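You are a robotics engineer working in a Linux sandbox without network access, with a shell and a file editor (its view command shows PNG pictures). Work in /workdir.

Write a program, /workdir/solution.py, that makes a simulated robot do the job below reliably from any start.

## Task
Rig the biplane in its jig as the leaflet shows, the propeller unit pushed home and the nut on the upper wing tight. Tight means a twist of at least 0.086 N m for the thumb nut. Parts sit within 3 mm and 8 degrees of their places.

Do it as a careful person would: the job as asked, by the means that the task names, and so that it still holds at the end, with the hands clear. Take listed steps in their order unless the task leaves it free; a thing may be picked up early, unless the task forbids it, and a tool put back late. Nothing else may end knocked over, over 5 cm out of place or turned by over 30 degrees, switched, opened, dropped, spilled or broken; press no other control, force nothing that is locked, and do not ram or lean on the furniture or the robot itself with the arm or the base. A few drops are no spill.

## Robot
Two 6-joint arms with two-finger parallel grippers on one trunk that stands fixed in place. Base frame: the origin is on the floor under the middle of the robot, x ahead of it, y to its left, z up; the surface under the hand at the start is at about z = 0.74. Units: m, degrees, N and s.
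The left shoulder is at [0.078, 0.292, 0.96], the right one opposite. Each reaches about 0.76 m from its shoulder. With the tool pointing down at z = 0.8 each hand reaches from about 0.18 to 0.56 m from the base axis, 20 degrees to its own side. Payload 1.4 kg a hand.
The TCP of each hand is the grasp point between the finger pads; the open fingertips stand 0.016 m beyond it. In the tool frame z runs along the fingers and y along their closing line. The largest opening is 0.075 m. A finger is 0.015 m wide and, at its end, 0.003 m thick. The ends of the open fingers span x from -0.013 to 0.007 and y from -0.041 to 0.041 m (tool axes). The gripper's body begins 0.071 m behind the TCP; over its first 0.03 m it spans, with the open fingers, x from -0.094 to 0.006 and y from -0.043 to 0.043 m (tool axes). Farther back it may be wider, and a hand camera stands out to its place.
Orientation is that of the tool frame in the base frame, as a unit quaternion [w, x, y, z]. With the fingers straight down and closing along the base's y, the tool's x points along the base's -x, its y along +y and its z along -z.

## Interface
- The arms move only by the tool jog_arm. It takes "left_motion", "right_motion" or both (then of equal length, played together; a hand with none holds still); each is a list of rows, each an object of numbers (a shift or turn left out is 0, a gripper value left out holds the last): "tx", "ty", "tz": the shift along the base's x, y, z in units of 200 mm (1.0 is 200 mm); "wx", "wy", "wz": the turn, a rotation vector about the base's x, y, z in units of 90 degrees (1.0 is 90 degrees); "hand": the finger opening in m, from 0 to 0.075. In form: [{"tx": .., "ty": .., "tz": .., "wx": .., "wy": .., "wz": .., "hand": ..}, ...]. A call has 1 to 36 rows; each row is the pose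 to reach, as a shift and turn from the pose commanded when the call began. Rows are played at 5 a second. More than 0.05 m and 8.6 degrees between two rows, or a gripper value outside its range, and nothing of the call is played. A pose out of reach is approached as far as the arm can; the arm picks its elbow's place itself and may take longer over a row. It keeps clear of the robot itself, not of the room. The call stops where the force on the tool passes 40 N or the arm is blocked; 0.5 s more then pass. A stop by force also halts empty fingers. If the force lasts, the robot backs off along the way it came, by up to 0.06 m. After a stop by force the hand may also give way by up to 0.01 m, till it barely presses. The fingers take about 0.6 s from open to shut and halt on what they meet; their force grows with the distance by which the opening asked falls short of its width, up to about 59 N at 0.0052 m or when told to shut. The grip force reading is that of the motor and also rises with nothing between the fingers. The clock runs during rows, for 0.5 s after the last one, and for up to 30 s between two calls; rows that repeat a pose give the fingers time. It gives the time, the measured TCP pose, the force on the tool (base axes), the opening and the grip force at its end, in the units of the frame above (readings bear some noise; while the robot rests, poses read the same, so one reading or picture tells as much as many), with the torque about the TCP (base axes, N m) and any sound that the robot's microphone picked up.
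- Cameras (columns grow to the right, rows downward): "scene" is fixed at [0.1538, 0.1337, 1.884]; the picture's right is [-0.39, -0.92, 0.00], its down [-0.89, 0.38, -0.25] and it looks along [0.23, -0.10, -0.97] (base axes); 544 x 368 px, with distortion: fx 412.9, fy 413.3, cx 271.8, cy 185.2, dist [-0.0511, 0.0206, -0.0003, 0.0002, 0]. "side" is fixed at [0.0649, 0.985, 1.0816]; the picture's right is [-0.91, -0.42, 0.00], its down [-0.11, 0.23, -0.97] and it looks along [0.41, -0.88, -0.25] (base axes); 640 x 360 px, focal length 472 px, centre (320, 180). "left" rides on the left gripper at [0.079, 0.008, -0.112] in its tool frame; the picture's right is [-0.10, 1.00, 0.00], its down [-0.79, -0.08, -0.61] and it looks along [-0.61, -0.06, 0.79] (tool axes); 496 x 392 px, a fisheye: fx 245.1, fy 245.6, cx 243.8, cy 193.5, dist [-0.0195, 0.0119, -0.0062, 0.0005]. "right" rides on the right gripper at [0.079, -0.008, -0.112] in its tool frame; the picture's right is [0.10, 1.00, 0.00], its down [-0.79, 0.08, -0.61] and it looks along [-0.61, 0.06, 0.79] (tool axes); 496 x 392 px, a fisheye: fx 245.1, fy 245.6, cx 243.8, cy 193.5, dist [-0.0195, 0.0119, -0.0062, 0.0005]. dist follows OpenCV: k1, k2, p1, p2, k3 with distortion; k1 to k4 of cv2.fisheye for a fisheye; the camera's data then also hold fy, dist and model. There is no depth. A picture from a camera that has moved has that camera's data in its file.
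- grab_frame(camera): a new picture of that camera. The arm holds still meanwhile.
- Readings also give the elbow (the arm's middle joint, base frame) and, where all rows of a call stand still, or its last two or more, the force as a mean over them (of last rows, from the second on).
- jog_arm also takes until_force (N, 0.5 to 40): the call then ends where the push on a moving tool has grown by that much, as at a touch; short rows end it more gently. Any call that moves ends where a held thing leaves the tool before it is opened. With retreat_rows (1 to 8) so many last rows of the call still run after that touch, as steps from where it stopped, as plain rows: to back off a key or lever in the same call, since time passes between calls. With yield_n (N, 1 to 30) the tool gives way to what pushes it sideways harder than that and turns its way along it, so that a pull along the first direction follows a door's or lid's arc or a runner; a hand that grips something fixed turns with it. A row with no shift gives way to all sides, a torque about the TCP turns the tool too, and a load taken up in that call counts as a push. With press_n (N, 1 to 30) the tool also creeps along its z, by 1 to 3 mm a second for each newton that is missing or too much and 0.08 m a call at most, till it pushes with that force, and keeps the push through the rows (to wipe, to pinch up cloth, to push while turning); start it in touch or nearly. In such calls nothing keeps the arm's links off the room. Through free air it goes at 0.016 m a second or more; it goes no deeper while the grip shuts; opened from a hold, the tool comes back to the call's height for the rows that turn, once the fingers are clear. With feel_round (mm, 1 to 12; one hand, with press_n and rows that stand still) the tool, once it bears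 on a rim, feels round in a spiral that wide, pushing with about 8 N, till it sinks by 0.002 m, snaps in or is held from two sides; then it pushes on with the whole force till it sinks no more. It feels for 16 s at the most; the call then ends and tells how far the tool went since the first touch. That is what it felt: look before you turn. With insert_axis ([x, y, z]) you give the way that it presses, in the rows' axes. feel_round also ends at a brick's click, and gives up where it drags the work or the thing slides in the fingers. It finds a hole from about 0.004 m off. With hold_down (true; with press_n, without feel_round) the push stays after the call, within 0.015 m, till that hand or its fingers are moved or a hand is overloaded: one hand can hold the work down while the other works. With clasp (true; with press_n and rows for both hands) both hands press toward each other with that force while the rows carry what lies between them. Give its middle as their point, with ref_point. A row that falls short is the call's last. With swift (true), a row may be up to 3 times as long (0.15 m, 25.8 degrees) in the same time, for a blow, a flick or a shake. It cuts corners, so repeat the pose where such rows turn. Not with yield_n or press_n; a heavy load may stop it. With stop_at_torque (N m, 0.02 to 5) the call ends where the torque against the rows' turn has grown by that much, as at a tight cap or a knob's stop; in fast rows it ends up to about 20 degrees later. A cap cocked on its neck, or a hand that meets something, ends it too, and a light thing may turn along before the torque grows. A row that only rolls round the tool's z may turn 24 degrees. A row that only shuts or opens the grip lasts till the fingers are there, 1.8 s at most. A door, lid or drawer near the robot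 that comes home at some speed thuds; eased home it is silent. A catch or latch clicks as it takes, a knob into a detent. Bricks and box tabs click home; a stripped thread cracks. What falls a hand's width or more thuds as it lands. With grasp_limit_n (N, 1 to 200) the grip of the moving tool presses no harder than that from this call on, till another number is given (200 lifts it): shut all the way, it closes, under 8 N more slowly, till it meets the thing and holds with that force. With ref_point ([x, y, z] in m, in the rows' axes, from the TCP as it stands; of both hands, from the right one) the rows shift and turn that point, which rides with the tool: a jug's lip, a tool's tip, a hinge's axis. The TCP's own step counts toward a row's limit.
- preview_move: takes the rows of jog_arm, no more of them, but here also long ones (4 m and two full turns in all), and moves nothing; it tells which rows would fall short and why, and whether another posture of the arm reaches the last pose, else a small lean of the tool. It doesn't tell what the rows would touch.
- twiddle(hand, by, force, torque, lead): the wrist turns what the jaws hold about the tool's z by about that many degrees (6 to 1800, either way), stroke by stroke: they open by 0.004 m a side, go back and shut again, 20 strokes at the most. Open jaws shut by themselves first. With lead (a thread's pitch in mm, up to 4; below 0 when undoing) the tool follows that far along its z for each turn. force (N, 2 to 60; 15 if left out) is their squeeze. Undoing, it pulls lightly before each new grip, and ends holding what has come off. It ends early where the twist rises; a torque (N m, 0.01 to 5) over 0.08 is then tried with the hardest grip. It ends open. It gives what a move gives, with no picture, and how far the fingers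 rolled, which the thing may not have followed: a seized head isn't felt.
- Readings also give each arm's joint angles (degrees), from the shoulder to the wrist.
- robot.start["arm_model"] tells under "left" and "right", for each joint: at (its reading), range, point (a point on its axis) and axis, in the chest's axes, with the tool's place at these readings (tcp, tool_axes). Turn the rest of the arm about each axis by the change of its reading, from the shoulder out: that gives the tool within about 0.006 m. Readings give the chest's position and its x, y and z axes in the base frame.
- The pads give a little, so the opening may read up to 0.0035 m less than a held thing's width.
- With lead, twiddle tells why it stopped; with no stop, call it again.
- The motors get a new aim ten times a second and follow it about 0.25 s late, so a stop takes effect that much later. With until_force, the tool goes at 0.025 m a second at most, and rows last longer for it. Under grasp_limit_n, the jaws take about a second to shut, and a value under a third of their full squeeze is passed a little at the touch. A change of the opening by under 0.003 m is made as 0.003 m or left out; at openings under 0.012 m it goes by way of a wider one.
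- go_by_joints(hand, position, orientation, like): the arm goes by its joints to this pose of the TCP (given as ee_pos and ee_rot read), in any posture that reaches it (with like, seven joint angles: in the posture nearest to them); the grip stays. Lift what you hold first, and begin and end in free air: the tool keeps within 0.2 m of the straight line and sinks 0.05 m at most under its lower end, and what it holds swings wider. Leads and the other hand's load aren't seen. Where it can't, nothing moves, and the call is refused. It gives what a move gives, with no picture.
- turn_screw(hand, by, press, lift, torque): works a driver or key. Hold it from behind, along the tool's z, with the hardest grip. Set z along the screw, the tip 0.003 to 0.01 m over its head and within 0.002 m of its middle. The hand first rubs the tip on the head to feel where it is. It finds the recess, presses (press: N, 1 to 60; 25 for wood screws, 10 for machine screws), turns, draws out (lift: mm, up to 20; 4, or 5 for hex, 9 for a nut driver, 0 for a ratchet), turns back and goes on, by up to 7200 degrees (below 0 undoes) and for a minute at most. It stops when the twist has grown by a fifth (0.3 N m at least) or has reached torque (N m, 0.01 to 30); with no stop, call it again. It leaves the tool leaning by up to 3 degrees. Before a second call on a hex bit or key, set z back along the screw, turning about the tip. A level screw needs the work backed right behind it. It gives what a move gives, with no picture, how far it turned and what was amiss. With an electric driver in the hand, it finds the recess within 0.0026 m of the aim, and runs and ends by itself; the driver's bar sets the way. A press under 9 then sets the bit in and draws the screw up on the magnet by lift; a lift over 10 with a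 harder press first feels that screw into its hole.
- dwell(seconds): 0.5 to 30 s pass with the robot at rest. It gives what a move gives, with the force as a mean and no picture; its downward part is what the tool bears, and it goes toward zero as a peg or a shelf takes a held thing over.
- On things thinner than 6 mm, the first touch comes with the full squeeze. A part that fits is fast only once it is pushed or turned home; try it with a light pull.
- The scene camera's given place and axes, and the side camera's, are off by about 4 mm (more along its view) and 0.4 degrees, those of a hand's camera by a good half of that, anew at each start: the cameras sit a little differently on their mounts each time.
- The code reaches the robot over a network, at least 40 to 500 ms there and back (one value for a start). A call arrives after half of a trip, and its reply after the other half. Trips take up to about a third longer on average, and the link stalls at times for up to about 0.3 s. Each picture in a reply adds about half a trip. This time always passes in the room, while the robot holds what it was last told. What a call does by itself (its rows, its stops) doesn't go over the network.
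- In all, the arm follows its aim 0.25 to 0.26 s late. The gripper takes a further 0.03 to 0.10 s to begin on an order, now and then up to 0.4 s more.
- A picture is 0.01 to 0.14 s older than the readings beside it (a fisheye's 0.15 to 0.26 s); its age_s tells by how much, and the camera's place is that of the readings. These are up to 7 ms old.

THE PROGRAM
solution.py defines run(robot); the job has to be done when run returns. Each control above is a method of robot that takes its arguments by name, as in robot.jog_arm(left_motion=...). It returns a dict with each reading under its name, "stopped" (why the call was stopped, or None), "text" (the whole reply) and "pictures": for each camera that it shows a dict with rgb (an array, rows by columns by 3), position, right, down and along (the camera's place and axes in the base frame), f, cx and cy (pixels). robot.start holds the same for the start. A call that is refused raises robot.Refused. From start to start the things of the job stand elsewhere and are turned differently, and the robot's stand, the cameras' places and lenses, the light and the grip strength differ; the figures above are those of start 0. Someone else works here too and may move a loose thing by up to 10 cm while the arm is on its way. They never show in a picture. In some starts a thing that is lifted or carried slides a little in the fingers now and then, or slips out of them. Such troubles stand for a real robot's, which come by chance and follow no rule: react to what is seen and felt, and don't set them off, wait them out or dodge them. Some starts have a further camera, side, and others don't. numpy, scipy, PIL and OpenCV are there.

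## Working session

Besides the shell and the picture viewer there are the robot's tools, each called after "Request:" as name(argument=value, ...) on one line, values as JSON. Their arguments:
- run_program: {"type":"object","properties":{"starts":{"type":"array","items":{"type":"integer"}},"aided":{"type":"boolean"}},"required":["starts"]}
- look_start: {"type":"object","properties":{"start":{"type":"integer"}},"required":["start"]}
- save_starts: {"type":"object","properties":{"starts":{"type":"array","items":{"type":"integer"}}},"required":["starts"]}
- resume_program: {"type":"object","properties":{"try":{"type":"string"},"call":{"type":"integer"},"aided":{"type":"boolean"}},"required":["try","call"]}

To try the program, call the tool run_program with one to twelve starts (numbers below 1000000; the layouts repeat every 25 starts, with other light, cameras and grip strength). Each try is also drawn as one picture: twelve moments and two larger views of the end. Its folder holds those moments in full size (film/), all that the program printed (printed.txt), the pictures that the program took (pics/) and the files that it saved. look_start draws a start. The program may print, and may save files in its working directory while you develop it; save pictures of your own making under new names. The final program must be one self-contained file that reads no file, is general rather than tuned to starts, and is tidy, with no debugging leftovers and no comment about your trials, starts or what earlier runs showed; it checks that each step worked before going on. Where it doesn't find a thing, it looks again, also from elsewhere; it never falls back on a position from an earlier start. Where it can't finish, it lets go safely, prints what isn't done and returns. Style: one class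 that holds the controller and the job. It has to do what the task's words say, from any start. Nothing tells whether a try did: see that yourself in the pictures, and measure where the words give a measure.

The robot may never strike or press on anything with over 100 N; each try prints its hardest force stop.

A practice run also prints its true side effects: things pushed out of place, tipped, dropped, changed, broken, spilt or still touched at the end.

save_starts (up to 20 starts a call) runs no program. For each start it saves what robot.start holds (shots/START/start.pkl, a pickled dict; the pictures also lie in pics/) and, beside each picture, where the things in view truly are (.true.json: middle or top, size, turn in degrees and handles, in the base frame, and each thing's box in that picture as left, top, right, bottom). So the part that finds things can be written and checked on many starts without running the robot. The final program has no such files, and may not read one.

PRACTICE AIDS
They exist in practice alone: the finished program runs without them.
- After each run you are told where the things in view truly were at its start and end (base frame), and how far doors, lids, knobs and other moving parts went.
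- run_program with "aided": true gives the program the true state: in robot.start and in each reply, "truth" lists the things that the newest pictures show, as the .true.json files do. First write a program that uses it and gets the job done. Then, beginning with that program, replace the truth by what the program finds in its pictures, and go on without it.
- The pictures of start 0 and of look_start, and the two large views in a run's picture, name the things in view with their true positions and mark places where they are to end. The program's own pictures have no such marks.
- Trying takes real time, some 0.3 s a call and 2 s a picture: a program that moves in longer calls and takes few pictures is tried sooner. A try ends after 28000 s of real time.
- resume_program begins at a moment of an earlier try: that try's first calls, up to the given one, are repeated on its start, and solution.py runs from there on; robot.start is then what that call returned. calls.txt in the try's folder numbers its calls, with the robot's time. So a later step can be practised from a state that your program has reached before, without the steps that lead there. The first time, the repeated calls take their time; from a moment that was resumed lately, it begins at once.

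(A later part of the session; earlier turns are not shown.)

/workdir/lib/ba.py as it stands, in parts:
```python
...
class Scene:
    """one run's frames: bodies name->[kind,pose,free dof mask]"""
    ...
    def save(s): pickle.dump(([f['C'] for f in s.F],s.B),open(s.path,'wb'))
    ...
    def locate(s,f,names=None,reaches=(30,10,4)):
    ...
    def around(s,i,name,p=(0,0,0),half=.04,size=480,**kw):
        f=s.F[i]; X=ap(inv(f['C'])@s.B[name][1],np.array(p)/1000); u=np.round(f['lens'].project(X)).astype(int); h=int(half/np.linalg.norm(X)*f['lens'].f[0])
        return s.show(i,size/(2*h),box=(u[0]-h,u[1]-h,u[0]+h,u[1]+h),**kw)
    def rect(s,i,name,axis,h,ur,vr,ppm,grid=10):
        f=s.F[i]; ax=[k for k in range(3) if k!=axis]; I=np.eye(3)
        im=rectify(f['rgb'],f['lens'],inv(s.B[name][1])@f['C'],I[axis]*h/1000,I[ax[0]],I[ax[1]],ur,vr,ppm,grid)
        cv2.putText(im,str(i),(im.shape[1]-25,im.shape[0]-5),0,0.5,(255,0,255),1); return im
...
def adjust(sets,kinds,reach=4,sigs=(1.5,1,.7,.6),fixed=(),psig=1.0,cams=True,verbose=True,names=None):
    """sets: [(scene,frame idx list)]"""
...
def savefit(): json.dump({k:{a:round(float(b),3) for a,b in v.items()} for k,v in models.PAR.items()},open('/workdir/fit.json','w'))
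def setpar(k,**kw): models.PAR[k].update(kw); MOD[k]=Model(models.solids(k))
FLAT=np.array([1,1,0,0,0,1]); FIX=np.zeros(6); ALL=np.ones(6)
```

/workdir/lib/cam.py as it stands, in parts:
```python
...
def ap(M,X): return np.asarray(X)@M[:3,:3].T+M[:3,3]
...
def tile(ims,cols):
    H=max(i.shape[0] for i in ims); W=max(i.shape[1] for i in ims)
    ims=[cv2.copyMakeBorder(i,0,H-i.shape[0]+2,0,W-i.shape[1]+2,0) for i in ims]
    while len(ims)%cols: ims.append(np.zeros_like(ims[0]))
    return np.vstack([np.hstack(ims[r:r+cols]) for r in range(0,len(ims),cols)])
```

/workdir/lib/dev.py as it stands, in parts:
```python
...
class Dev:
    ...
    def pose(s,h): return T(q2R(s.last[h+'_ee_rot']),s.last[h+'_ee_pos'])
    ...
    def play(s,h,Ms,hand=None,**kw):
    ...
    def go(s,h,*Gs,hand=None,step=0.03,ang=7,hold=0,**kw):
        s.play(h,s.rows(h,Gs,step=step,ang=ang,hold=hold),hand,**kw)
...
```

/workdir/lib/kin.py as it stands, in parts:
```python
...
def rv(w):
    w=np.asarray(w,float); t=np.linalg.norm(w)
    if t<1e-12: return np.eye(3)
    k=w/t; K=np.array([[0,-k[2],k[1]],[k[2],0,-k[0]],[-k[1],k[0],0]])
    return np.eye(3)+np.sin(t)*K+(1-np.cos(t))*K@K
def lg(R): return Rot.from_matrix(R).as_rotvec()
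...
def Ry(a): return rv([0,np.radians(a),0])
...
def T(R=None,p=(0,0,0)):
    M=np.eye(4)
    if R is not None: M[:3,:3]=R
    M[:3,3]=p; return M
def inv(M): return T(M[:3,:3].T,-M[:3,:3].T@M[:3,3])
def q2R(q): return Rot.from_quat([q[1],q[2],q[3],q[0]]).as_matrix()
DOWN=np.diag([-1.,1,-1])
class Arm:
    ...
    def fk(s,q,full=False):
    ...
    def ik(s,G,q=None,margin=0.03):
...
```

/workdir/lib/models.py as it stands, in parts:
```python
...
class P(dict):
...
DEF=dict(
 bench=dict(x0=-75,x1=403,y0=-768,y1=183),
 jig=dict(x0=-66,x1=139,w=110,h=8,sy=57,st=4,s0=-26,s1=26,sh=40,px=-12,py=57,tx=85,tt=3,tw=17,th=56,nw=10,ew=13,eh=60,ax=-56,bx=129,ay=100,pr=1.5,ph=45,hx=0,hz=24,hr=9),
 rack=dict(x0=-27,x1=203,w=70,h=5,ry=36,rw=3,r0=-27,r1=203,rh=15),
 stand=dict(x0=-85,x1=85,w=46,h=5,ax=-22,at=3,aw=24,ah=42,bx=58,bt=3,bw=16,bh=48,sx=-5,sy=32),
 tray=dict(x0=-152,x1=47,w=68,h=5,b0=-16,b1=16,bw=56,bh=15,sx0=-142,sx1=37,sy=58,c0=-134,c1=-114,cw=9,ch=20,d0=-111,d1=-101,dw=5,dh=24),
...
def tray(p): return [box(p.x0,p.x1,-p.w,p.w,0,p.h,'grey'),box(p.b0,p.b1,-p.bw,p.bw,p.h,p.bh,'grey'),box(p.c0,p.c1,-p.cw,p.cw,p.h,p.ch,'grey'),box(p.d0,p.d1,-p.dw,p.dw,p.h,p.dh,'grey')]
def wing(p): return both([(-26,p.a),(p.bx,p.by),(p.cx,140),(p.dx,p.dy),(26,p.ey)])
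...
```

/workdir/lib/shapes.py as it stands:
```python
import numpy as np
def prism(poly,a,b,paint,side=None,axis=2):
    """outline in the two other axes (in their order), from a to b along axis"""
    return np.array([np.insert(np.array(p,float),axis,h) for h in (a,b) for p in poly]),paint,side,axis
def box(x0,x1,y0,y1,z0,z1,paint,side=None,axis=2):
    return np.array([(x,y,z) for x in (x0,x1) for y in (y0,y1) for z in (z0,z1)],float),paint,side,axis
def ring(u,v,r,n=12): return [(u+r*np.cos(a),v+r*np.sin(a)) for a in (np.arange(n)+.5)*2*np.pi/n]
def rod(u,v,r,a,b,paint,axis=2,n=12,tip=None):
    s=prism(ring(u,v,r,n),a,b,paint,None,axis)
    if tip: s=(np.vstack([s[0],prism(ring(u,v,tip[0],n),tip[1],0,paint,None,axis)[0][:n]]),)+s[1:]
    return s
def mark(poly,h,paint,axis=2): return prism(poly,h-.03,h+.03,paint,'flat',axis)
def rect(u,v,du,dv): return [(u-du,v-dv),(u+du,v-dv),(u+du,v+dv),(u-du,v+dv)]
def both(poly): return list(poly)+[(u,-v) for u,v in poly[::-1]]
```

View /workdir/v/a.png

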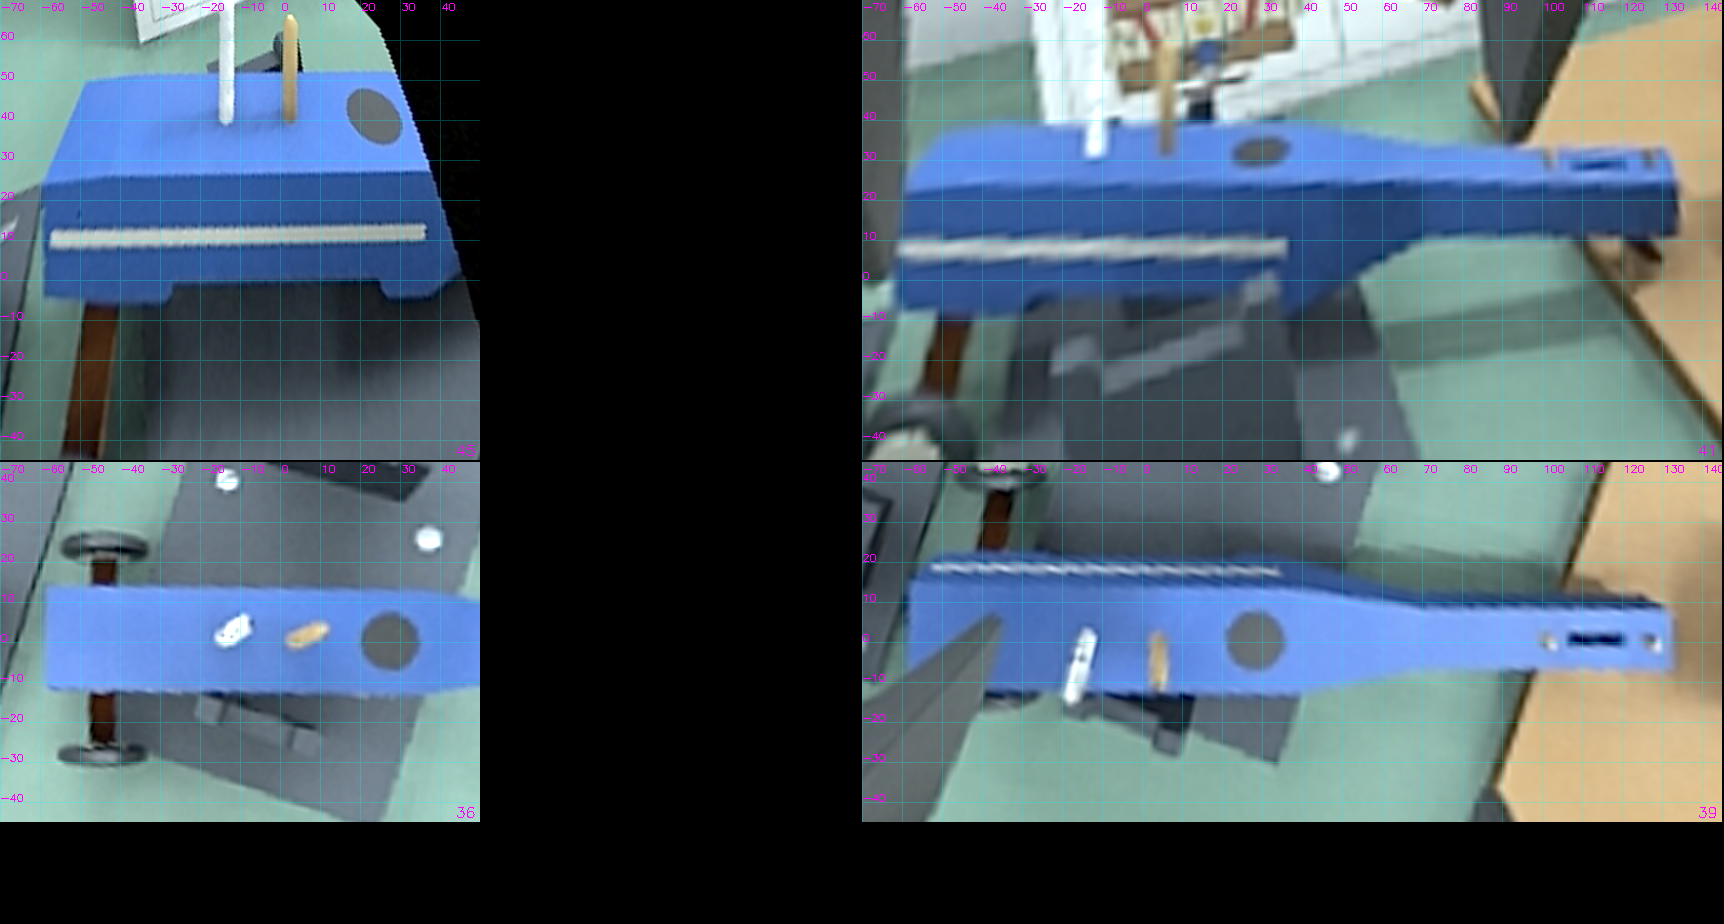

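View /workdir/v/b.png

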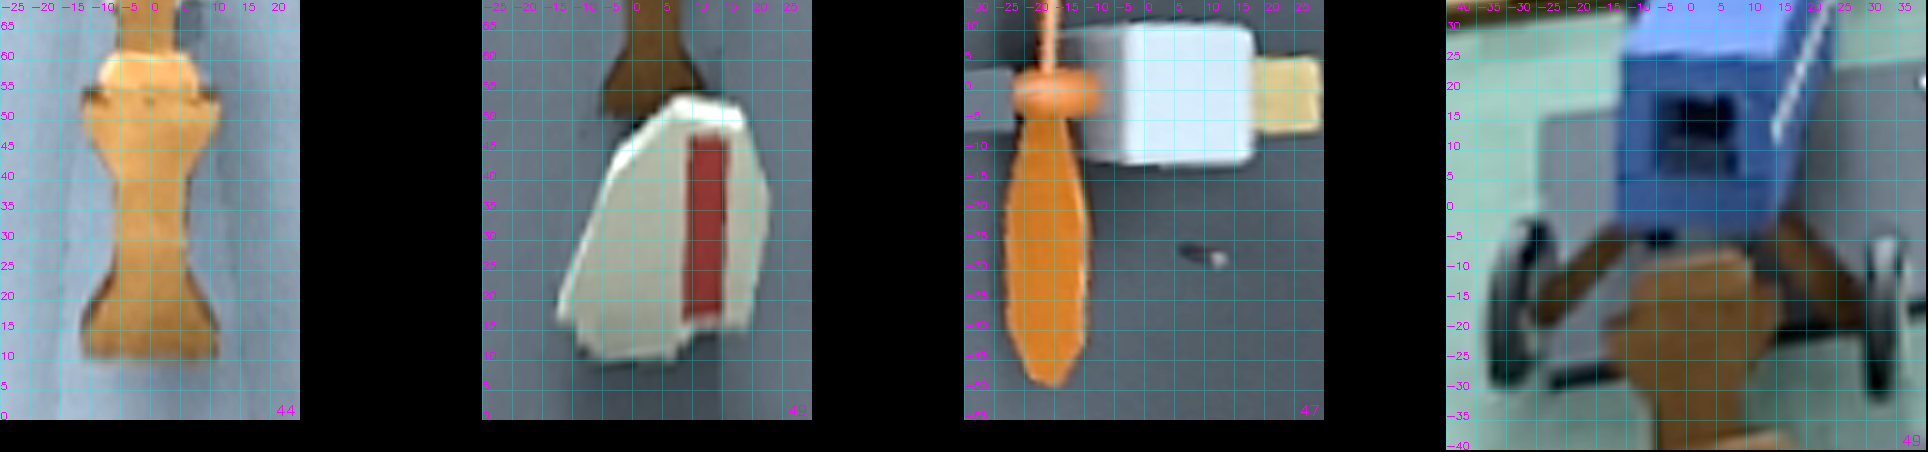

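```bash
cd /workdir; cat > lib/models2.py <<'E'
DEF.update(
 fus=dict(x0=-58.7,x1=134.3,w=13,tw=8,top=27,nx=-42,nt=25,nb=-4,b=-5,n0=-28,n1=28,e0=-26.5,e1=26.5,ax=38,bx=70,tb=15,tt=27,sx=-11,sr=2,sh=64,dx=7,dr=1.7,dh=56,cx=29,cr=7.3,
   l0=-56,l1=37,lz=11.5,lw=1.7,wx=-45,wy=31.5,wz=-26,wr=11,wt=2.5,gw=4,gy=11,gt=2,p0=103,p1=129,pr=1.4,ph=33,s0=109,s1=123,sw=1.6,kz=12,kw=6.3,kh=6.3,hr=6),
 strut=dict(w=11.5,a=7.5,b=12,c=21,ww=6,d=39,e=48,f=53,tw=7.5,g=58,te=6),
 fin=dict(tw=6.5,t=16,a=-14,b=-5,bz=42,c=6,cz=51,d=16,dz=49,e=21,ez=36,f=17,r0=8,r1=14.5,rz0=17,rz1=47),
 prop=dict(e0=-21,ew=11,eh=11,pw=6,ph=6,pl=13,hr=4,h0=-33,bx=-28,bw=5,bt=1.2,by=40,tw=2,a=25),
 pylon=dict(l=17,w=6,h=22,c=1.5,h0=-9,h1=9,hw=2.2,hv=2.2),
 nut=dict(r=10,h=13,hr=2.2),
 leaflet=dict(w=210,x0=-68,x1=58,h=290,t=3),
)
DEF['jig'].update(x0=-68,x1=135,s0=-24,s1=24,px=-11.6,tx=80,hz=28.5,hr=8.5,ax=-58,bx=125)
DEF['lower'].update(ix=7.5,iw=2.2); DEF['tail'].update(cx=-2)
DEF['stand'].update(ew=15,eh=50)
def jig(p):
    S=[box(p.x0,p.x1,-p.w,p.w,0,p.h,'mdf')]
    for k in (-1,1):
        S+=[box(p.s0,p.s1,k*p.sy-p.st,k*p.sy+p.st,p.h,p.sh,'mdf','burnt',1),rod(p.px,k*p.py,p.pr,p.sh,p.ph,'steel',n=8)]
        S+=[prism([(k*p.nw,p.th),(k*p.tw,p.th),(k*p.tw,p.eh),(k*p.ew,p.eh)],p.tx-p.tt,p.tx+p.tt,'mdf','burnt',0)]
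        S+=[mark(ring(p.hx,p.hz,p.hr,14),k*p.sy+j*p.st,'burnt',1) for j in (-1,1)]+[mark(ring(x,k*p.ay,3.2,8),p.h,'steel') for x in (p.ax,p.bx)]
    return S+[box(p.tx-p.tt,p.tx+p.tt,-p.tw,p.tw,p.h,p.th,'mdf','burnt',0)]
def stand(p): return [box(p.x0,p.x1,-p.w,p.w,0,p.h,'grey'),box(p.ax-p.at,p.ax+p.at,-p.aw,p.aw,p.h,p.ah,'grey'),box(p.bx-p.bt,p.bx+p.bt,-p.bw,p.bw,p.h,p.bh,'grey')]+[box(p.ax-p.at,p.ax+p.at,k*p.ew,k*p.aw,p.ah,p.eh,'grey') for k in (-1,1)]+[mark(ring(p.sx,k*p.sy,3.2,8),p.h,'steel') for k in (-1,1)]
def tail(p):
    return [prism(both([(-19,p.ay),(p.bx,p.by),(p.cx,54),(p.dx,54),(19,p.ey)]),0,p.t,'red'),mark(rect((p.s0+p.s1)/2,0,(p.s1-p.s0)/2,p.sw),p.t,'hole')]+[mark(rect(x,0,p.hw,p.hw),p.t,'hole') for x in (p.h0,p.h1)]
def lower(p):
    S=[prism(wing(p),0,p.t,'red')]
    for k in (-1,1):
        S+=[box(p.r0,p.r1,k*p.ry-p.rw,k*p.ry+p.rw,p.t,p.rh,'burnt'),box(p.sx-p.sl,p.sx+p.sl,k*p.sy-p.sw,k*p.sy+p.sw,p.t,p.sh,'burnt'),mark(rect(p.hx,k*p.hy,p.hw,p.hw),p.t,'hole')]
        S+=[mark(rect(p.sx+j*(p.sl+p.ix)/2,k*p.sy,(p.sl-p.ix)/2,p.iw),p.sh,'birch') for j in (-1,1)]
    return S
def fus(p):
    side=lambda poly: prism(poly,-p.w,p.w,'blue',None,1)
    S=[side([(p.x0,0),(p.ax,0),(p.ax,p.top),(p.nx,p.top),(p.x0,p.nt)]),side([(p.x0,0),(p.x0,p.nb),(p.nx,p.b),(p.n0,p.b),(p.e0,0)]),side([(p.e1,0),(p.n1,p.b),(p.ax,p.b),(p.ax,0)])]
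    S+=[(np.array([(x,k*w,z) for x,w,zs in ((p.ax,p.w,(p.b,p.top)),(p.bx,p.tw,(p.tb,p.top))) for k in (-1,1) for z in zs]),'blue',None,2),box(p.bx,p.x1,-p.tw,p.tw,p.tb,p.top,'blue')]
    S+=[rod(p.sx,0,p.sr,p.top,p.sh,'steel',n=8),rod(p.dx,0,p.dr,p.top,p.dh,'birch',n=8),mark(ring(p.cx,0,p.cr,14),p.top,'seat'),mark(rect((p.s0+p.s1)/2,0,(p.s1-p.s0)/2,p.sw),p.top,'hole'),mark(rect(0,p.kz,p.kw,p.kh),p.x0,'hole',0)]
    S+=[rod(x,0,p.pr,p.top,p.ph,'birch',n=6) for x in (p.p0,p.p1)]
    for k in (-1,1):
        S+=[mark(rect((p.l0+p.l1)/2,p.lz,(p.l1-p.l0)/2,p.lw),k*p.w,'cream',1),rod(p.wx,p.wz,p.wr,k*(p.wy-p.wt),k*(p.wy+p.wt),'black',1,14),mark(ring(p.wx,p.wz,p.hr,10),k*(p.wy+p.wt),'cream',1)]
        S+=[prism([(k*(p.gy-p.gt),p.nb),(k*(p.gy+p.gt),p.nb),(k*(p.wy-p.wt),p.wz+2*p.gt),(k*(p.wy-p.wt),p.wz)],p.wx-p.gw,p.wx+p.gw,'walnut',None,0)]
    return S
def strut(p):
    cut=lambda rows: prism([(k*w,z) for w,z in rows for k in (-1,1)],-1.5,1.5,'walnut','burnt',1)
    return [cut([(p.te,0),(p.tw,2),(p.tw,p.a)]),cut([(p.w,p.a),(p.w,p.b),(p.ww,p.c)]),cut([(p.ww,p.c),(p.ww,p.d)]),cut([(p.ww,p.d),(p.w,p.e),(p.w,p.f)]),cut([(p.tw,p.f),(p.tw,p.g),(p.te,60)])]
def fin(p):
    return [prism([(p.a,p.t),(p.b,p.bz),(p.c,p.cz),(p.d,p.dz),(p.e,p.ez),(p.f,p.t)],-1.5,1.5,'cream',None,1),box(-p.tw,p.tw,-1.5,1.5,0,p.t,'cream')]+[mark(rect((p.r0+p.r1)/2,(p.rz0+p.rz1)/2,(p.r1-p.r0)/2,(p.rz1-p.rz0)/2),k*1.5,'red',1) for k in (-1,1)]
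def prop(p):
    return [box(p.e0,0,-p.ew,p.ew,-p.eh,p.eh,'steel'),box(0,p.pl,-p.pw,p.pw,-p.ph,p.ph,'birch','burnt',2),rod(0,0,p.hr,p.h0,p.e0,'orange',0,10)]
def pylon(p):
    return [prism(both([(-p.l,p.w-p.c),(p.c-p.l,p.w),(p.l-p.c,p.w),(p.l,p.w-p.c)]),0,p.h,'birch')]+[mark(rect(x,0,w,w),z,'hole') for x,w in ((p.h0,p.hw),(p.h1,p.hv)) for z in (0,p.h)]
def nut(p): return [rod(0,0,p.r,0,p.h,'yellow',n=20)]+[mark(ring(0,0,p.hr,8),z,'hole') for z in (0,p.h)]
def leaflet(p): return [prism([(p.x0,0),(p.x0+p.t,0),(p.x1+p.t,p.h),(p.x1,p.h)],-p.w,p.w,'paper',None,1)]
E
cat > /tmp/a.py <<'E'
import sys,time; sys.path.insert(0,'/workdir/lib')
from ba import *
s=Scene('005_start1')
setpar('jig',x0=-67.8,x1=135.3,s0=-24,s1=24,px=-11.6,tx=80,hz=28.5,hr=8.5,ax=-58,bx=125,hx=0,nw=8.5,th=56,eh=62,ew=11); s.B['jig'][1][0,3]=.415
setpar('lower',hy=55,hw=2); setpar('tail',cx=-2,dx=12,by=46,bx=-12,ey=46,ay=14)
R=Rz(108)@Ry(9); F=T(R,np.array([.453,-.168,.778])-R@[.0378,0,.0135])
s.B.update(fus=['fus',F,ALL],s1=['strut',T(None,[.487,-.314,.745]),ALL],s2=['strut',T(None,[.487,-.350,.745]),ALL],fin=['fin',T(None,[.487,-.386,.745]),ALL],
 prop=['prop',T(Rz(-1),[.421,-.349,.756]),FLAT],pylon=['pylon',T(Rz(-80),[.313,-.015,.74]),FLAT],nut=['nut',T(None,[.309,-.103,.74]),FLAT*[1,1,1,1,1,0]],leaflet=['leaflet',T(Rz(-1),[.656,-.033,.74]),FLAT])
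s.F[18]['C']=s.F[18]['C0'].copy(); print(s.locate(s.F[18]))
K=[k for k in models.PAR]
idx=list(range(1,19))+list(range(21,63))
fx=['jig.s0','upper.sx','fus.x0','fus.sh','strut.te','fin.tw','prop.e0','leaflet.t','leaflet.x0']
for it,(reach,sigs) in enumerate([(6,(2,1.5,1)),(6,(2,1.5,1)),(4,(1.5,1,.7)),(3,(1,.7,.6)),(3,(1,.7,.5))]):
    adjust([(s,idx)],K,reach,sigs,fx,psig=.7,verbose=it==4)
s.save(); savefit()
cv2.imwrite('/workdir/v/a.png',tile([s.around(45,'fus',(-10,0,15),.06),s.around(41,'fus',(50,0,15),.1),s.around(25,'fus',(110,0,25),.05),s.around(44,'s1',(0,0,35),.035),s.around(49,'fin',(0,0,35),.035),s.around(48,'prop',(-15,0,0),.05),s.around(22,'jig',(80,0,50),.03),s.around(61,'pylon',(0,0,10),.03)],4))
E
python3 /tmp/a.py
```

```text
(np.float64(0.5089127042267597), np.float64(0.3064461308123062))
rms 0.32 inl 0.65 worst [(18, np.float64(0.29)), (10, np.float64(0.56)), (28, np.float64(0.57)), (29, np.float64(0.57))]
bench x0=-82.6 x1=400.8 y0=-774.4 y1=183.4
jig x0=-67.9 x1=135.3 w=109.7 h=8.9 sy=55.0 st=5.0 s0=-24.0 s1=23.7 sh=44.7 px=-11.8 py=55.0 tx=79.8 tt=3.0 tw=16.1 th=58.6 nw=5.9 ew=10.3 eh=63.7 ax=-58.2 bx=125.9 ay=100.1 pr=1.8 ph=51.7 hx=-0.2 hz=26.8 hr=9.1
rack x0=-32.8 x1=201.3 w=69.7 h=4.9 ry=35.9 rw=3.9 r0=-32.9 r1=201.4 rh=14.6
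stand x0=-90.8 x1=79.1 w=46.0 h=4.6 ax=-22.8 at=4.0 aw=22.1 ah=43.6 bx=57.1 bt=2.9 bw=16.1 bh=58.4 sx=-10.9 sy=32.1 ew=13.9 eh=50.6
tray x0=-154.8 x1=44.7 w=67.7 h=5.1 b0=-15.0 b1=15.0 bw=55.9 bh=15.5 sx0=-142.0? sx1=37.0? sy=58.0? c0=-133.8 c1=-115.8 cw=8.8 ch=19.6 d0=-113.8 d1=-104.1 dw=4.8 dh=24.7
lower a=127.7 bx=-20.2 by=136.5 cx=-5.8? dx=14.2? dy=137.5 ey=129.6 t=4.2 ry=15.5 rw=1.6 r0=-21.9 r1=18.3 rh=8.0 sy=95.7 sx=-2.0 sl=11.5 sw=5.0 sh=10.9 hx=-12.9? hy=55.7 hw=1.3 ix=7.8 iw=2.1
upper a=128.1 bx=-19.6 by=137.2 cx=-6.3? dx=14.1? dy=137.9 ey=129.9 t=4.1 h0=-8.9 h1=9.1 hw=1.9 sy=95.8 sx=0.0 sl=10.3 sw=1.8 p0=48.5 p1=59.8 p2=67.9 p3=79.5 px=24.2
tail ay=16.3? bx=-12.2 by=46.0 cx=-2.2 dx=11.8 dy=54.2? ey=46.1? t=2.8 h0=-13.6? h1=12.9? hw=1.5? s0=-6.0? s1=6.7? sw=1.4
fus x0=-58.7 x1=134.2 w=13.1 tw=7.4 top=28.3 nx=-35.6? nt=25.3 nb=-4.5 b=-5.1 n0=-27.6? n1=29.9? e0=-25.7? e1=25.2? ax=36.5 bx=72.1 tb=13.1 tt=27.0? sx=-14.5 sr=2.2 sh=64.0 dx=3.5 dr=2.1 dh=56.0 cx=27.9 cr=7.9 l0=-56.9? l1=36.5 lz=11.5? lw=1.7? wx=-43.9 wy=31.9 wz=-23.7 wr=13.8 wt=2.1 gw=4.3 gy=5.6? gt=1.8 p0=102.0 p1=128.1 pr=1.7 ph=31.2 s0=109.9? s1=120.2? sw=1.4 kz=11.0? kw=6.6? kh=7.3? hr=9.3
strut w=11.3 a=7.6? b=16.1? c=24.8 ww=6.0 d=41.8 e=51.2? f=54.6 tw=7.9 g=57.4? te=6.0
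fin tw=6.5 t=15.9? a=-13.5 b=-5.1? bz=40.6? c=4.0? cz=50.7? d=16.1? dz=49.9? e=21.3 ez=35.9? f=18.5? r0=7.6? r1=14.1 rz0=17.9? rz1=47.0?
prop e0=-21.0 ew=10.5 eh=9.8 pw=5.9 ph=6.1 pl=12.8 hr=4.1 h0=-30.8 bx=-28.0? bw=5.0? bt=1.2? by=40.0? tw=2.0? a=25.0?
pylon l=17.0 w=6.0 h=22.0 c=1.6 h0=-7.1 h1=7.1 hw=2.3 hv=2.2
nut r=9.0 h=14.2 hr=1.4?
leaflet w=210.0? x0=-68.0 x1=58.0? h=290.0? t=3.0
```

View /workdir/v/a.png

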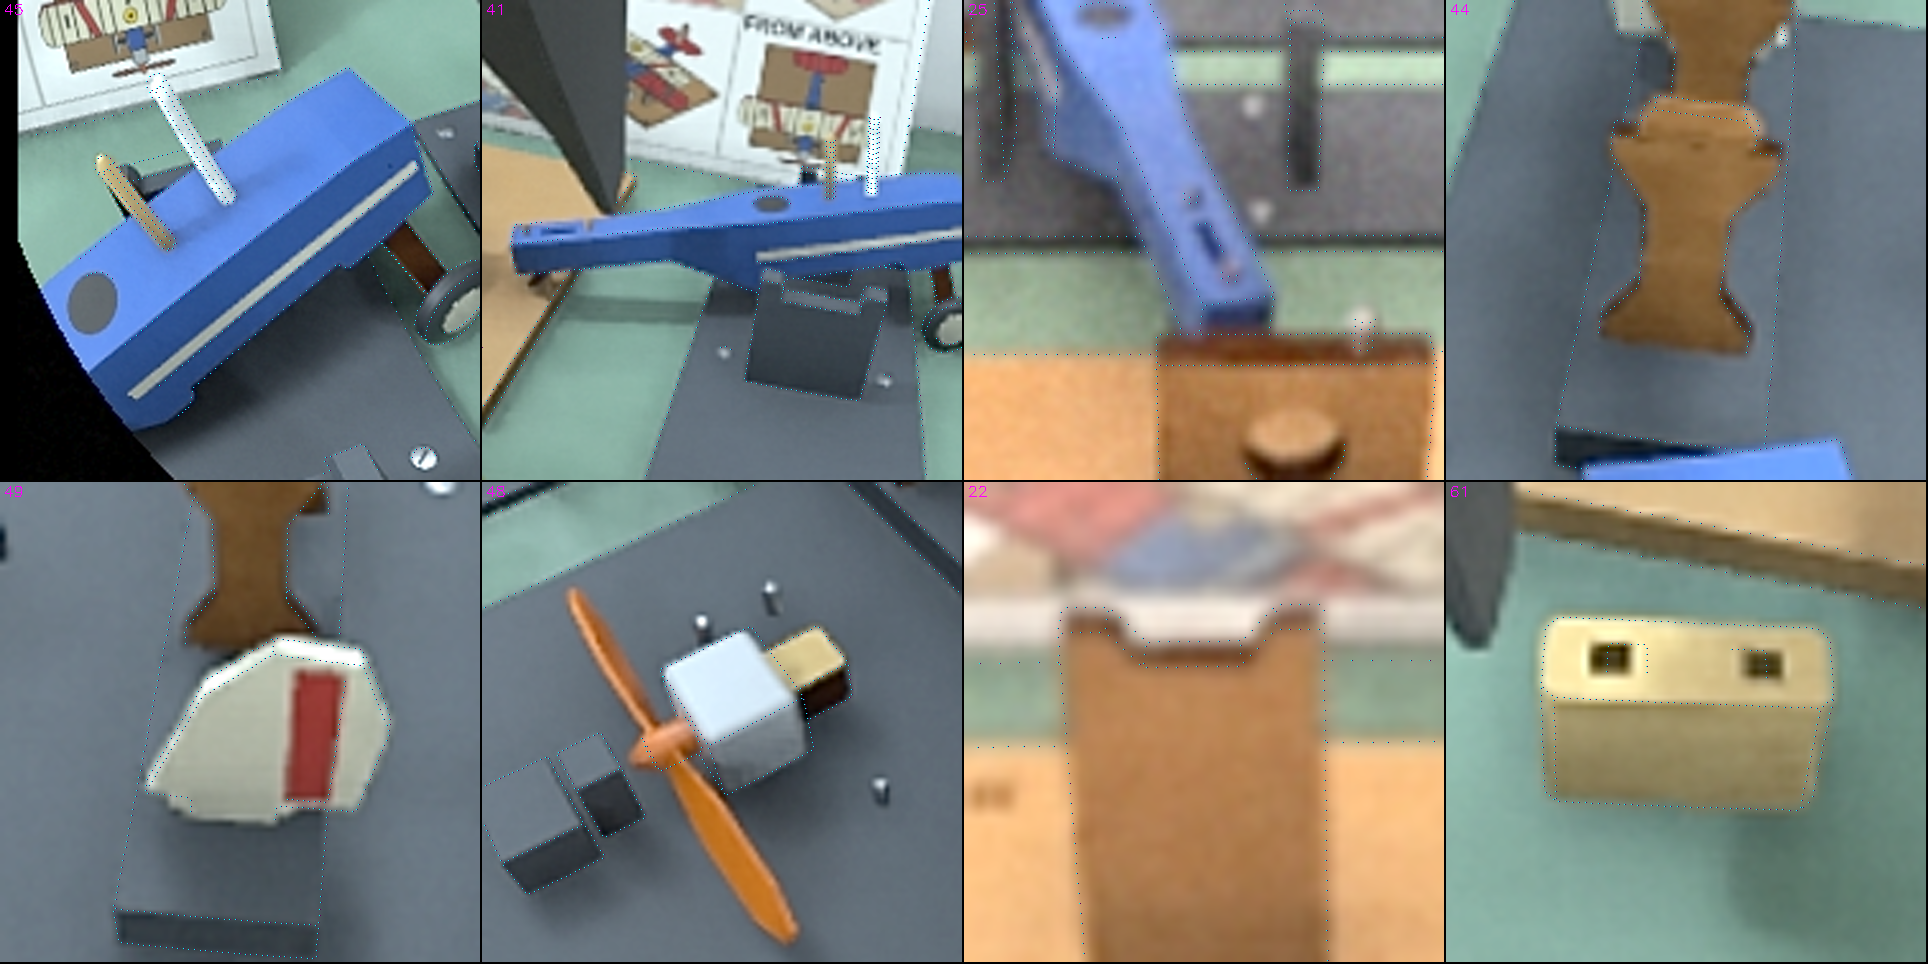

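```bash
cd /workdir
cat > /tmp/k.py <<'E'
import sys,time; sys.path.insert(0,'/workdir/lib')
from ba import *
from scipy.optimize import least_squares
np.set_printoptions(precision=2,suppress=True,linewidth=170)
s=Scene(sys.argv[1]); st=s.data['start']; bad=eval(sys.argv[2])
for h in ('left','right'):
    a=Arm(st,h); F=[f for i,f in enumerate(s.F) if f['cam']==h and i not in bad]
    if not F: continue
    Q=[];TAU=[];RD=[];DIR=[]
    for f in F:
        r=f['read']; q=np.radians(np.array(r[h+'_joint angles'])[[0,1,3,4,5,6]]); M,J,P,A=a.fk(q,True); Q.append(q)
        R=T(q2R(r[h+'_ee_rot']),r[h+'_ee_pos']); RD.append(inv(R)@f['C0'])
        pts=[(P[1]+P[2])/2,(P[2]+P[3])/2,P[3]*.5+P[4]*.5,P[4]*.5+P[5]*.5,ap(M,[-.044,0,-.09])]; m=[1.3,1.0,.45,.4,.8]; first=[1,2,3,4,5]
        TAU.append([sum(mm*np.cross(p-P[j],[0,0,-9.81])@A[j] for p,mm,k in zip(pts,m,first) if k>=j) for j in range(6)])
        DIR.append(J.T@np.r_[r[h+'_wrist_force'],r[h+'_torque']])
    TAU=np.array(TAU); DIR=np.array(DIR); print(h,'mount',np.mean(RD,0)[:3].round(4).tolist(),'tau range',TAU.min(0),TAU.max(0),'fric',DIR.std(0))
    MT=T(Rot.from_matrix(np.mean(RD,0)[:3,:3]).as_matrix(),np.mean(RD,0)[:3,3])
    def res(x,use):
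        x=x*use; out=[]
        for f,q,t,d in zip(F,Q,TAU,DIR):
            dq=np.radians(x[:6]+x[6:12]*t+x[12:18]*np.tanh(t/.05)+x[24:30]*d)
            C=a.fk(q+dq)@inv(a.fk(q))@f['C0']@T(rv(np.radians(x[21:24])),x[18:21]/1000)
            C=T(rv(np.radians(x[33:36])),[0,0,0])@T(None,-a.pt[1])@C; C=T(None,a.pt[1]+x[30:33]/1000)@C
            out.append(np.r_[(C[:3,3]-f['C'][:3,3])*1000,np.degrees(lg(C[:3,:3]@f['C'][:3,:3].T))*4])
        return np.r_[np.ravel(out),x*.02]
    for nm,ks in (('off+mount',[0,3]),('+grav',[0,1,3]),('+sign',[0,1,2,3]),('+fric',[0,1,2,3,4]),('+base',[0,1,2,3,4,5])):
        use=np.zeros(36)
        for k in ks: use[k*6:k*6+6]=1
        o=least_squares(res,np.zeros(36),args=(use,),loss='soft_l1'); e=o.fun[:-36].reshape(-1,6)
        print(nm,'rms mm',np.sqrt((e[:,:3]**2).mean(0)),'deg',np.sqrt((e[:,3:]**2).mean(0))/4)
        if nm in('+grav','+base'): print((o.x*use).reshape(6,6)[ks])
    E=[];TT=[]
    for hh,cmd,r in s.data['log']:
        if hh!=h or 'out of reach' in r['text']: continue
        q=np.radians(np.array(r[h+'_joint angles'])[[0,1,3,4,5,6]]); M,J,_,_=a.fk(q,True); R=T(q2R(r[h+'_ee_rot']),r[h+'_ee_pos'])
        e=np.r_[cmd[:3,3]-R[:3,3],lg(cmd[:3,:3]@R[:3,:3].T)]
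        if np.linalg.norm(e[:3])>.02: break
        E.append(np.degrees(np.linalg.solve(J,e))); TT.append(J.T@np.r_[r[h+'_wrist_force'],r[h+'_torque']])
    E=np.array(E);TT=np.array(TT); print(np.c_[E,TT][:10]); print([np.polyfit(np.radians(E[:,j]),TT[:,j],1) for j in range(6)])
E
python3 /tmp/k.py 005_start1 "[18,19,20]"
```

```text
left mount [[-0.0983, -0.787, -0.6091, 0.0795], [0.9951, -0.0776, -0.0604, 0.0077], [0.0002, -0.6121, 0.7908, -0.1128]] tau range [ 0.    3.12  4.18 -0.32 -0.18 -0.  ] [ 0.   12.98  5.72  1.    0.22  0.  ] fric [0.38 0.65 1.87 1.37 0.16 0.22]
off+mount rms mm [5.73 2.24 1.7 ] deg [0.34 0.32 0.28]
+grav rms mm [4.34 2.83 1.49] deg [0.3  0.39 0.28]
[[ -0.34  -3.07   2.09  -4.58  -1.27  -6.86]
 [  0.     0.11   0.32   0.78   1.35  -1.13]
 [-15.47   3.24   0.08  -0.36   4.58  -5.52]]
+sign rms mm [4.35 2.79 1.46] deg [0.3  0.4  0.28]
+fric rms mm [4.12 2.89 1.52] deg [0.26 0.34 0.28]
+base rms mm [0.61 1.02 0.5 ] deg [0.22 0.17 0.27]
[[  0.56   0.01  -0.42  -2.73  -1.7   -2.79]
 [  0.     0.02   0.16   0.57   0.77   0.  ]
 [ -0.     0.01  -0.42  -0.01   0.1   -1.58]
 [ -7.23  -0.45   1.94  -0.34   1.99  -2.3 ]
 [  0.04   0.07  -0.01  -0.1    0.34   0.45]
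 [-12.48   2.45   0.2    0.4   -0.62   1.  ]]
[[-0.28 -1.24  0.91 -1.01 -0.05 -1.08  0.26 -0.2  -1.4  -0.88 -0.13 -0.  ]
 [ 0.32  1.01 -1.15 -1.15  1.    1.05  0.11  0.33  1.64  1.38 -0.07 -0.05]
 [-0.58 -1.58  0.94 -1.54 -0.56 -0.54  0.14 -0.45 -1.56 -0.93 -0.1   0.03]
 [-1.51 -1.07  1.55 -0.67 -3.26 -2.03  0.1   0.55  1.84  1.14  0.    0.25]
 [-0.57 -0.59  0.45  0.49 -0.93 -2.19 -0.78  0.52  1.59  0.83  0.02  0.28]
 [-1.96 -1.37 -0.36  1.73 -3.93 -3.17 -0.08  0.91  0.86  0.09  0.07  0.1 ]
 [ 1.63 -3.51  3.54 -3.47  3.26  2.19 -0.25 -0.59 -1.86 -1.07  0.11  0.04]
 [ 0.43 -0.74  0.77  0.18  0.88  2.09  0.64  0.33  1.42  0.86 -0.04 -0.23]
 [ 1.75 -1.68  1.4  -0.96  3.83  2.32 -0.1  -0.45 -1.84 -1.19 -0.    0.15]
 [ 1.78  0.66  0.72 -1.    1.19  2.48 -0.25 -0.29  0.17  0.41  0.24 -0.11]]
[array([ 2.1 , -0.08]), array([14.22,  0.63]), array([-6.64,  0.69]), array([11.6 ,  0.69]), array([0.39, 0.05]), array([-2.51,  0.02])]
right mount [[0.0963, -0.7866, -0.6099, 0.0796], [0.9953, 0.0759, 0.0593, -0.0074], [-0.0003, -0.6127, 0.7903, -0.1126]] tau range [ 0.    4.15  4.34 -0.32 -0.27 -0.  ] [ 0.   12.41  5.72  0.94  0.27  0.  ] fric [0.4  0.81 2.12 1.57 0.12 0.24]
off+mount rms mm [3.3  6.02 4.05] deg [0.36 0.21 0.21]
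+grav rms mm [2.79 6.52 2.29] deg [0.37 0.39 0.21]
[[  1.01   6.81  -5.65   3.56   4.05  25.08]
 [  0.    -0.31   0.47  -1.13   0.2    3.75]
 [-53.33  13.91  -4.33   0.1   15.7  -20.24]]
+sign rms mm [2.77 6.51 2.25] deg [0.4  0.36 0.21]
+fric rms mm [2.8  6.39 1.85] deg [0.36 0.28 0.16]
+base rms mm [0.51 0.77 0.7 ] deg [0.16 0.16 0.14]
[[-0.21 -0.4   0.17  4.56  3.74  0.73]
 [-0.    0.07 -0.09  0.59  0.98 -0.41]
 [ 0.   -0.4   0.17  0.01  0.05 -8.21]
 [ 0.84 -1.08 -6.29 -0.05  0.46 -0.74]
 [ 0.18 -0.01 -0.06 -0.05  0.14  0.68]
 [17.43  3.72 -8.41 -0.18 -0.56  1.58]]
[[-0.16 -1.31  0.64 -0.91  0.39 -1.52 -0.02 -0.12 -1.58 -1.19  0.02 -0.05]
 [-0.28  1.46 -1.32  1.16  1.04  0.96  0.03  1.85  2.99  2.38  0.09 -0.33]
 [-0.25 -2.11  0.89 -1.21 -1.07 -1.16  0.02 -0.47 -2.09 -1.63  0.07 -0.  ]
 [-0.35  1.43 -1.08  1.16 -1.18 -1.19  0.48  1.01  2.43  1.76 -0.11  0.31]
 [ 0.21  1.55 -1.01  1.09  1.19 -1.43 -0.42  1.75  3.17  2.73 -0.06  0.57]
 [-0.29 -2.2   0.62 -0.99  1.36  0.95  0.94 -0.72 -2.32 -1.97 -0.06 -0.42]
 [-0.01 -2.19  1.06 -1.33 -1.58 -1.01 -0.66 -0.51 -1.97 -1.53  0.29 -0.19]
 [ 0.22 -1.78  0.91 -1.41  1.07  1.14 -0.74 -0.44 -2.41 -1.76  0.31 -0.32]
 [ 0.26  1.75 -1.5   1.37  0.91  0.82  0.13  1.05  2.55  1.99  0.04 -0.2 ]
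 [ 0.14 -1.95  1.01 -1.51  1.05  0.71 -0.13 -0.71 -2.05 -1.39 -0.04  0.03]]
[array([-43.96,   0.  ]), array([20.73,  0.28]), array([-112.8 ,   -0.11]), array([60.45,  0.22]), array([-0.49,  0.03]), array([-8.59, -0.06])]
```

```bash
cd /workdir
cp /tmp/k.py tools/kfit.py
cat > solution.py <<'E'
import sys; sys.path.insert(0,'/workdir/lib')
from dev import *
np.set_printoptions(precision=2,suppress=True,linewidth=170)
def run(robot):
    d=Dev(robot); h='right'; a=d.arm[h]
    G=T(Ry(-15)@DOWN,[0.45,-0.25,0.88]); q=Rot.from_matrix(G[:3,:3]).as_quat()
    d.last=robot.go_by_joints(hand=h,position=list(G[:3,3]),orientation=[q[3],q[0],q[1],q[2]]); d.cmd[h]=G
    print(d.last['text'])
    q0,_=a.ik(G,d.q(h)); out=[]
    def rec(tag,dq):
        qm,_=a.ik(d.pose(h),d.q(h)); out.append((tag,np.degrees(dq),np.degrees(qm-q0),np.degrees(d.q(h)-q0),d.last[h+'_wrist_force'],d.last[h+'_torque'],d.last['clock']))
    rec('gbj',np.zeros(6))
    sg=np.array([1,1,1,1,1,1.])
    for v in list(np.arange(0.3,3.1,.3))+list(np.arange(2.7,-3.1,-.3))+[-3,-3]+list(np.arange(-2.7,1.6,.3))+[1.6,1.7,1.8,1.9,2.0]:
        dq=np.radians(v*sg); d.go(h,a.fk(q0+dq)); rec('step',dq)
    d.last=robot.dwell(seconds=5); rec('dwell',dq)
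    for v in (-6,6,-3,3,-2,2,-1.5,1.5,0):
        dq=np.radians(v*sg); d.go(h,a.fk(q0+dq)); rec('big',dq)
    for k in range(2):
        Ms=[a.fk(q0+np.radians(A*(-1)**(i+k)*sg)) for i,A in enumerate((2.2,2.0,1.8,1.6,1.4,1.2,1.0,.8,.6,.4,.2)) ]
        Ms=[m for M in Ms for m in (M,M)]+[G]
        try: d.play(h,Ms,swift=True); rec('dither',np.zeros(6))
        except robot.Refused as e: print(e)
    pickle.dump(out,open('out.pkl','wb'))
E
```

```text
(no output)
```

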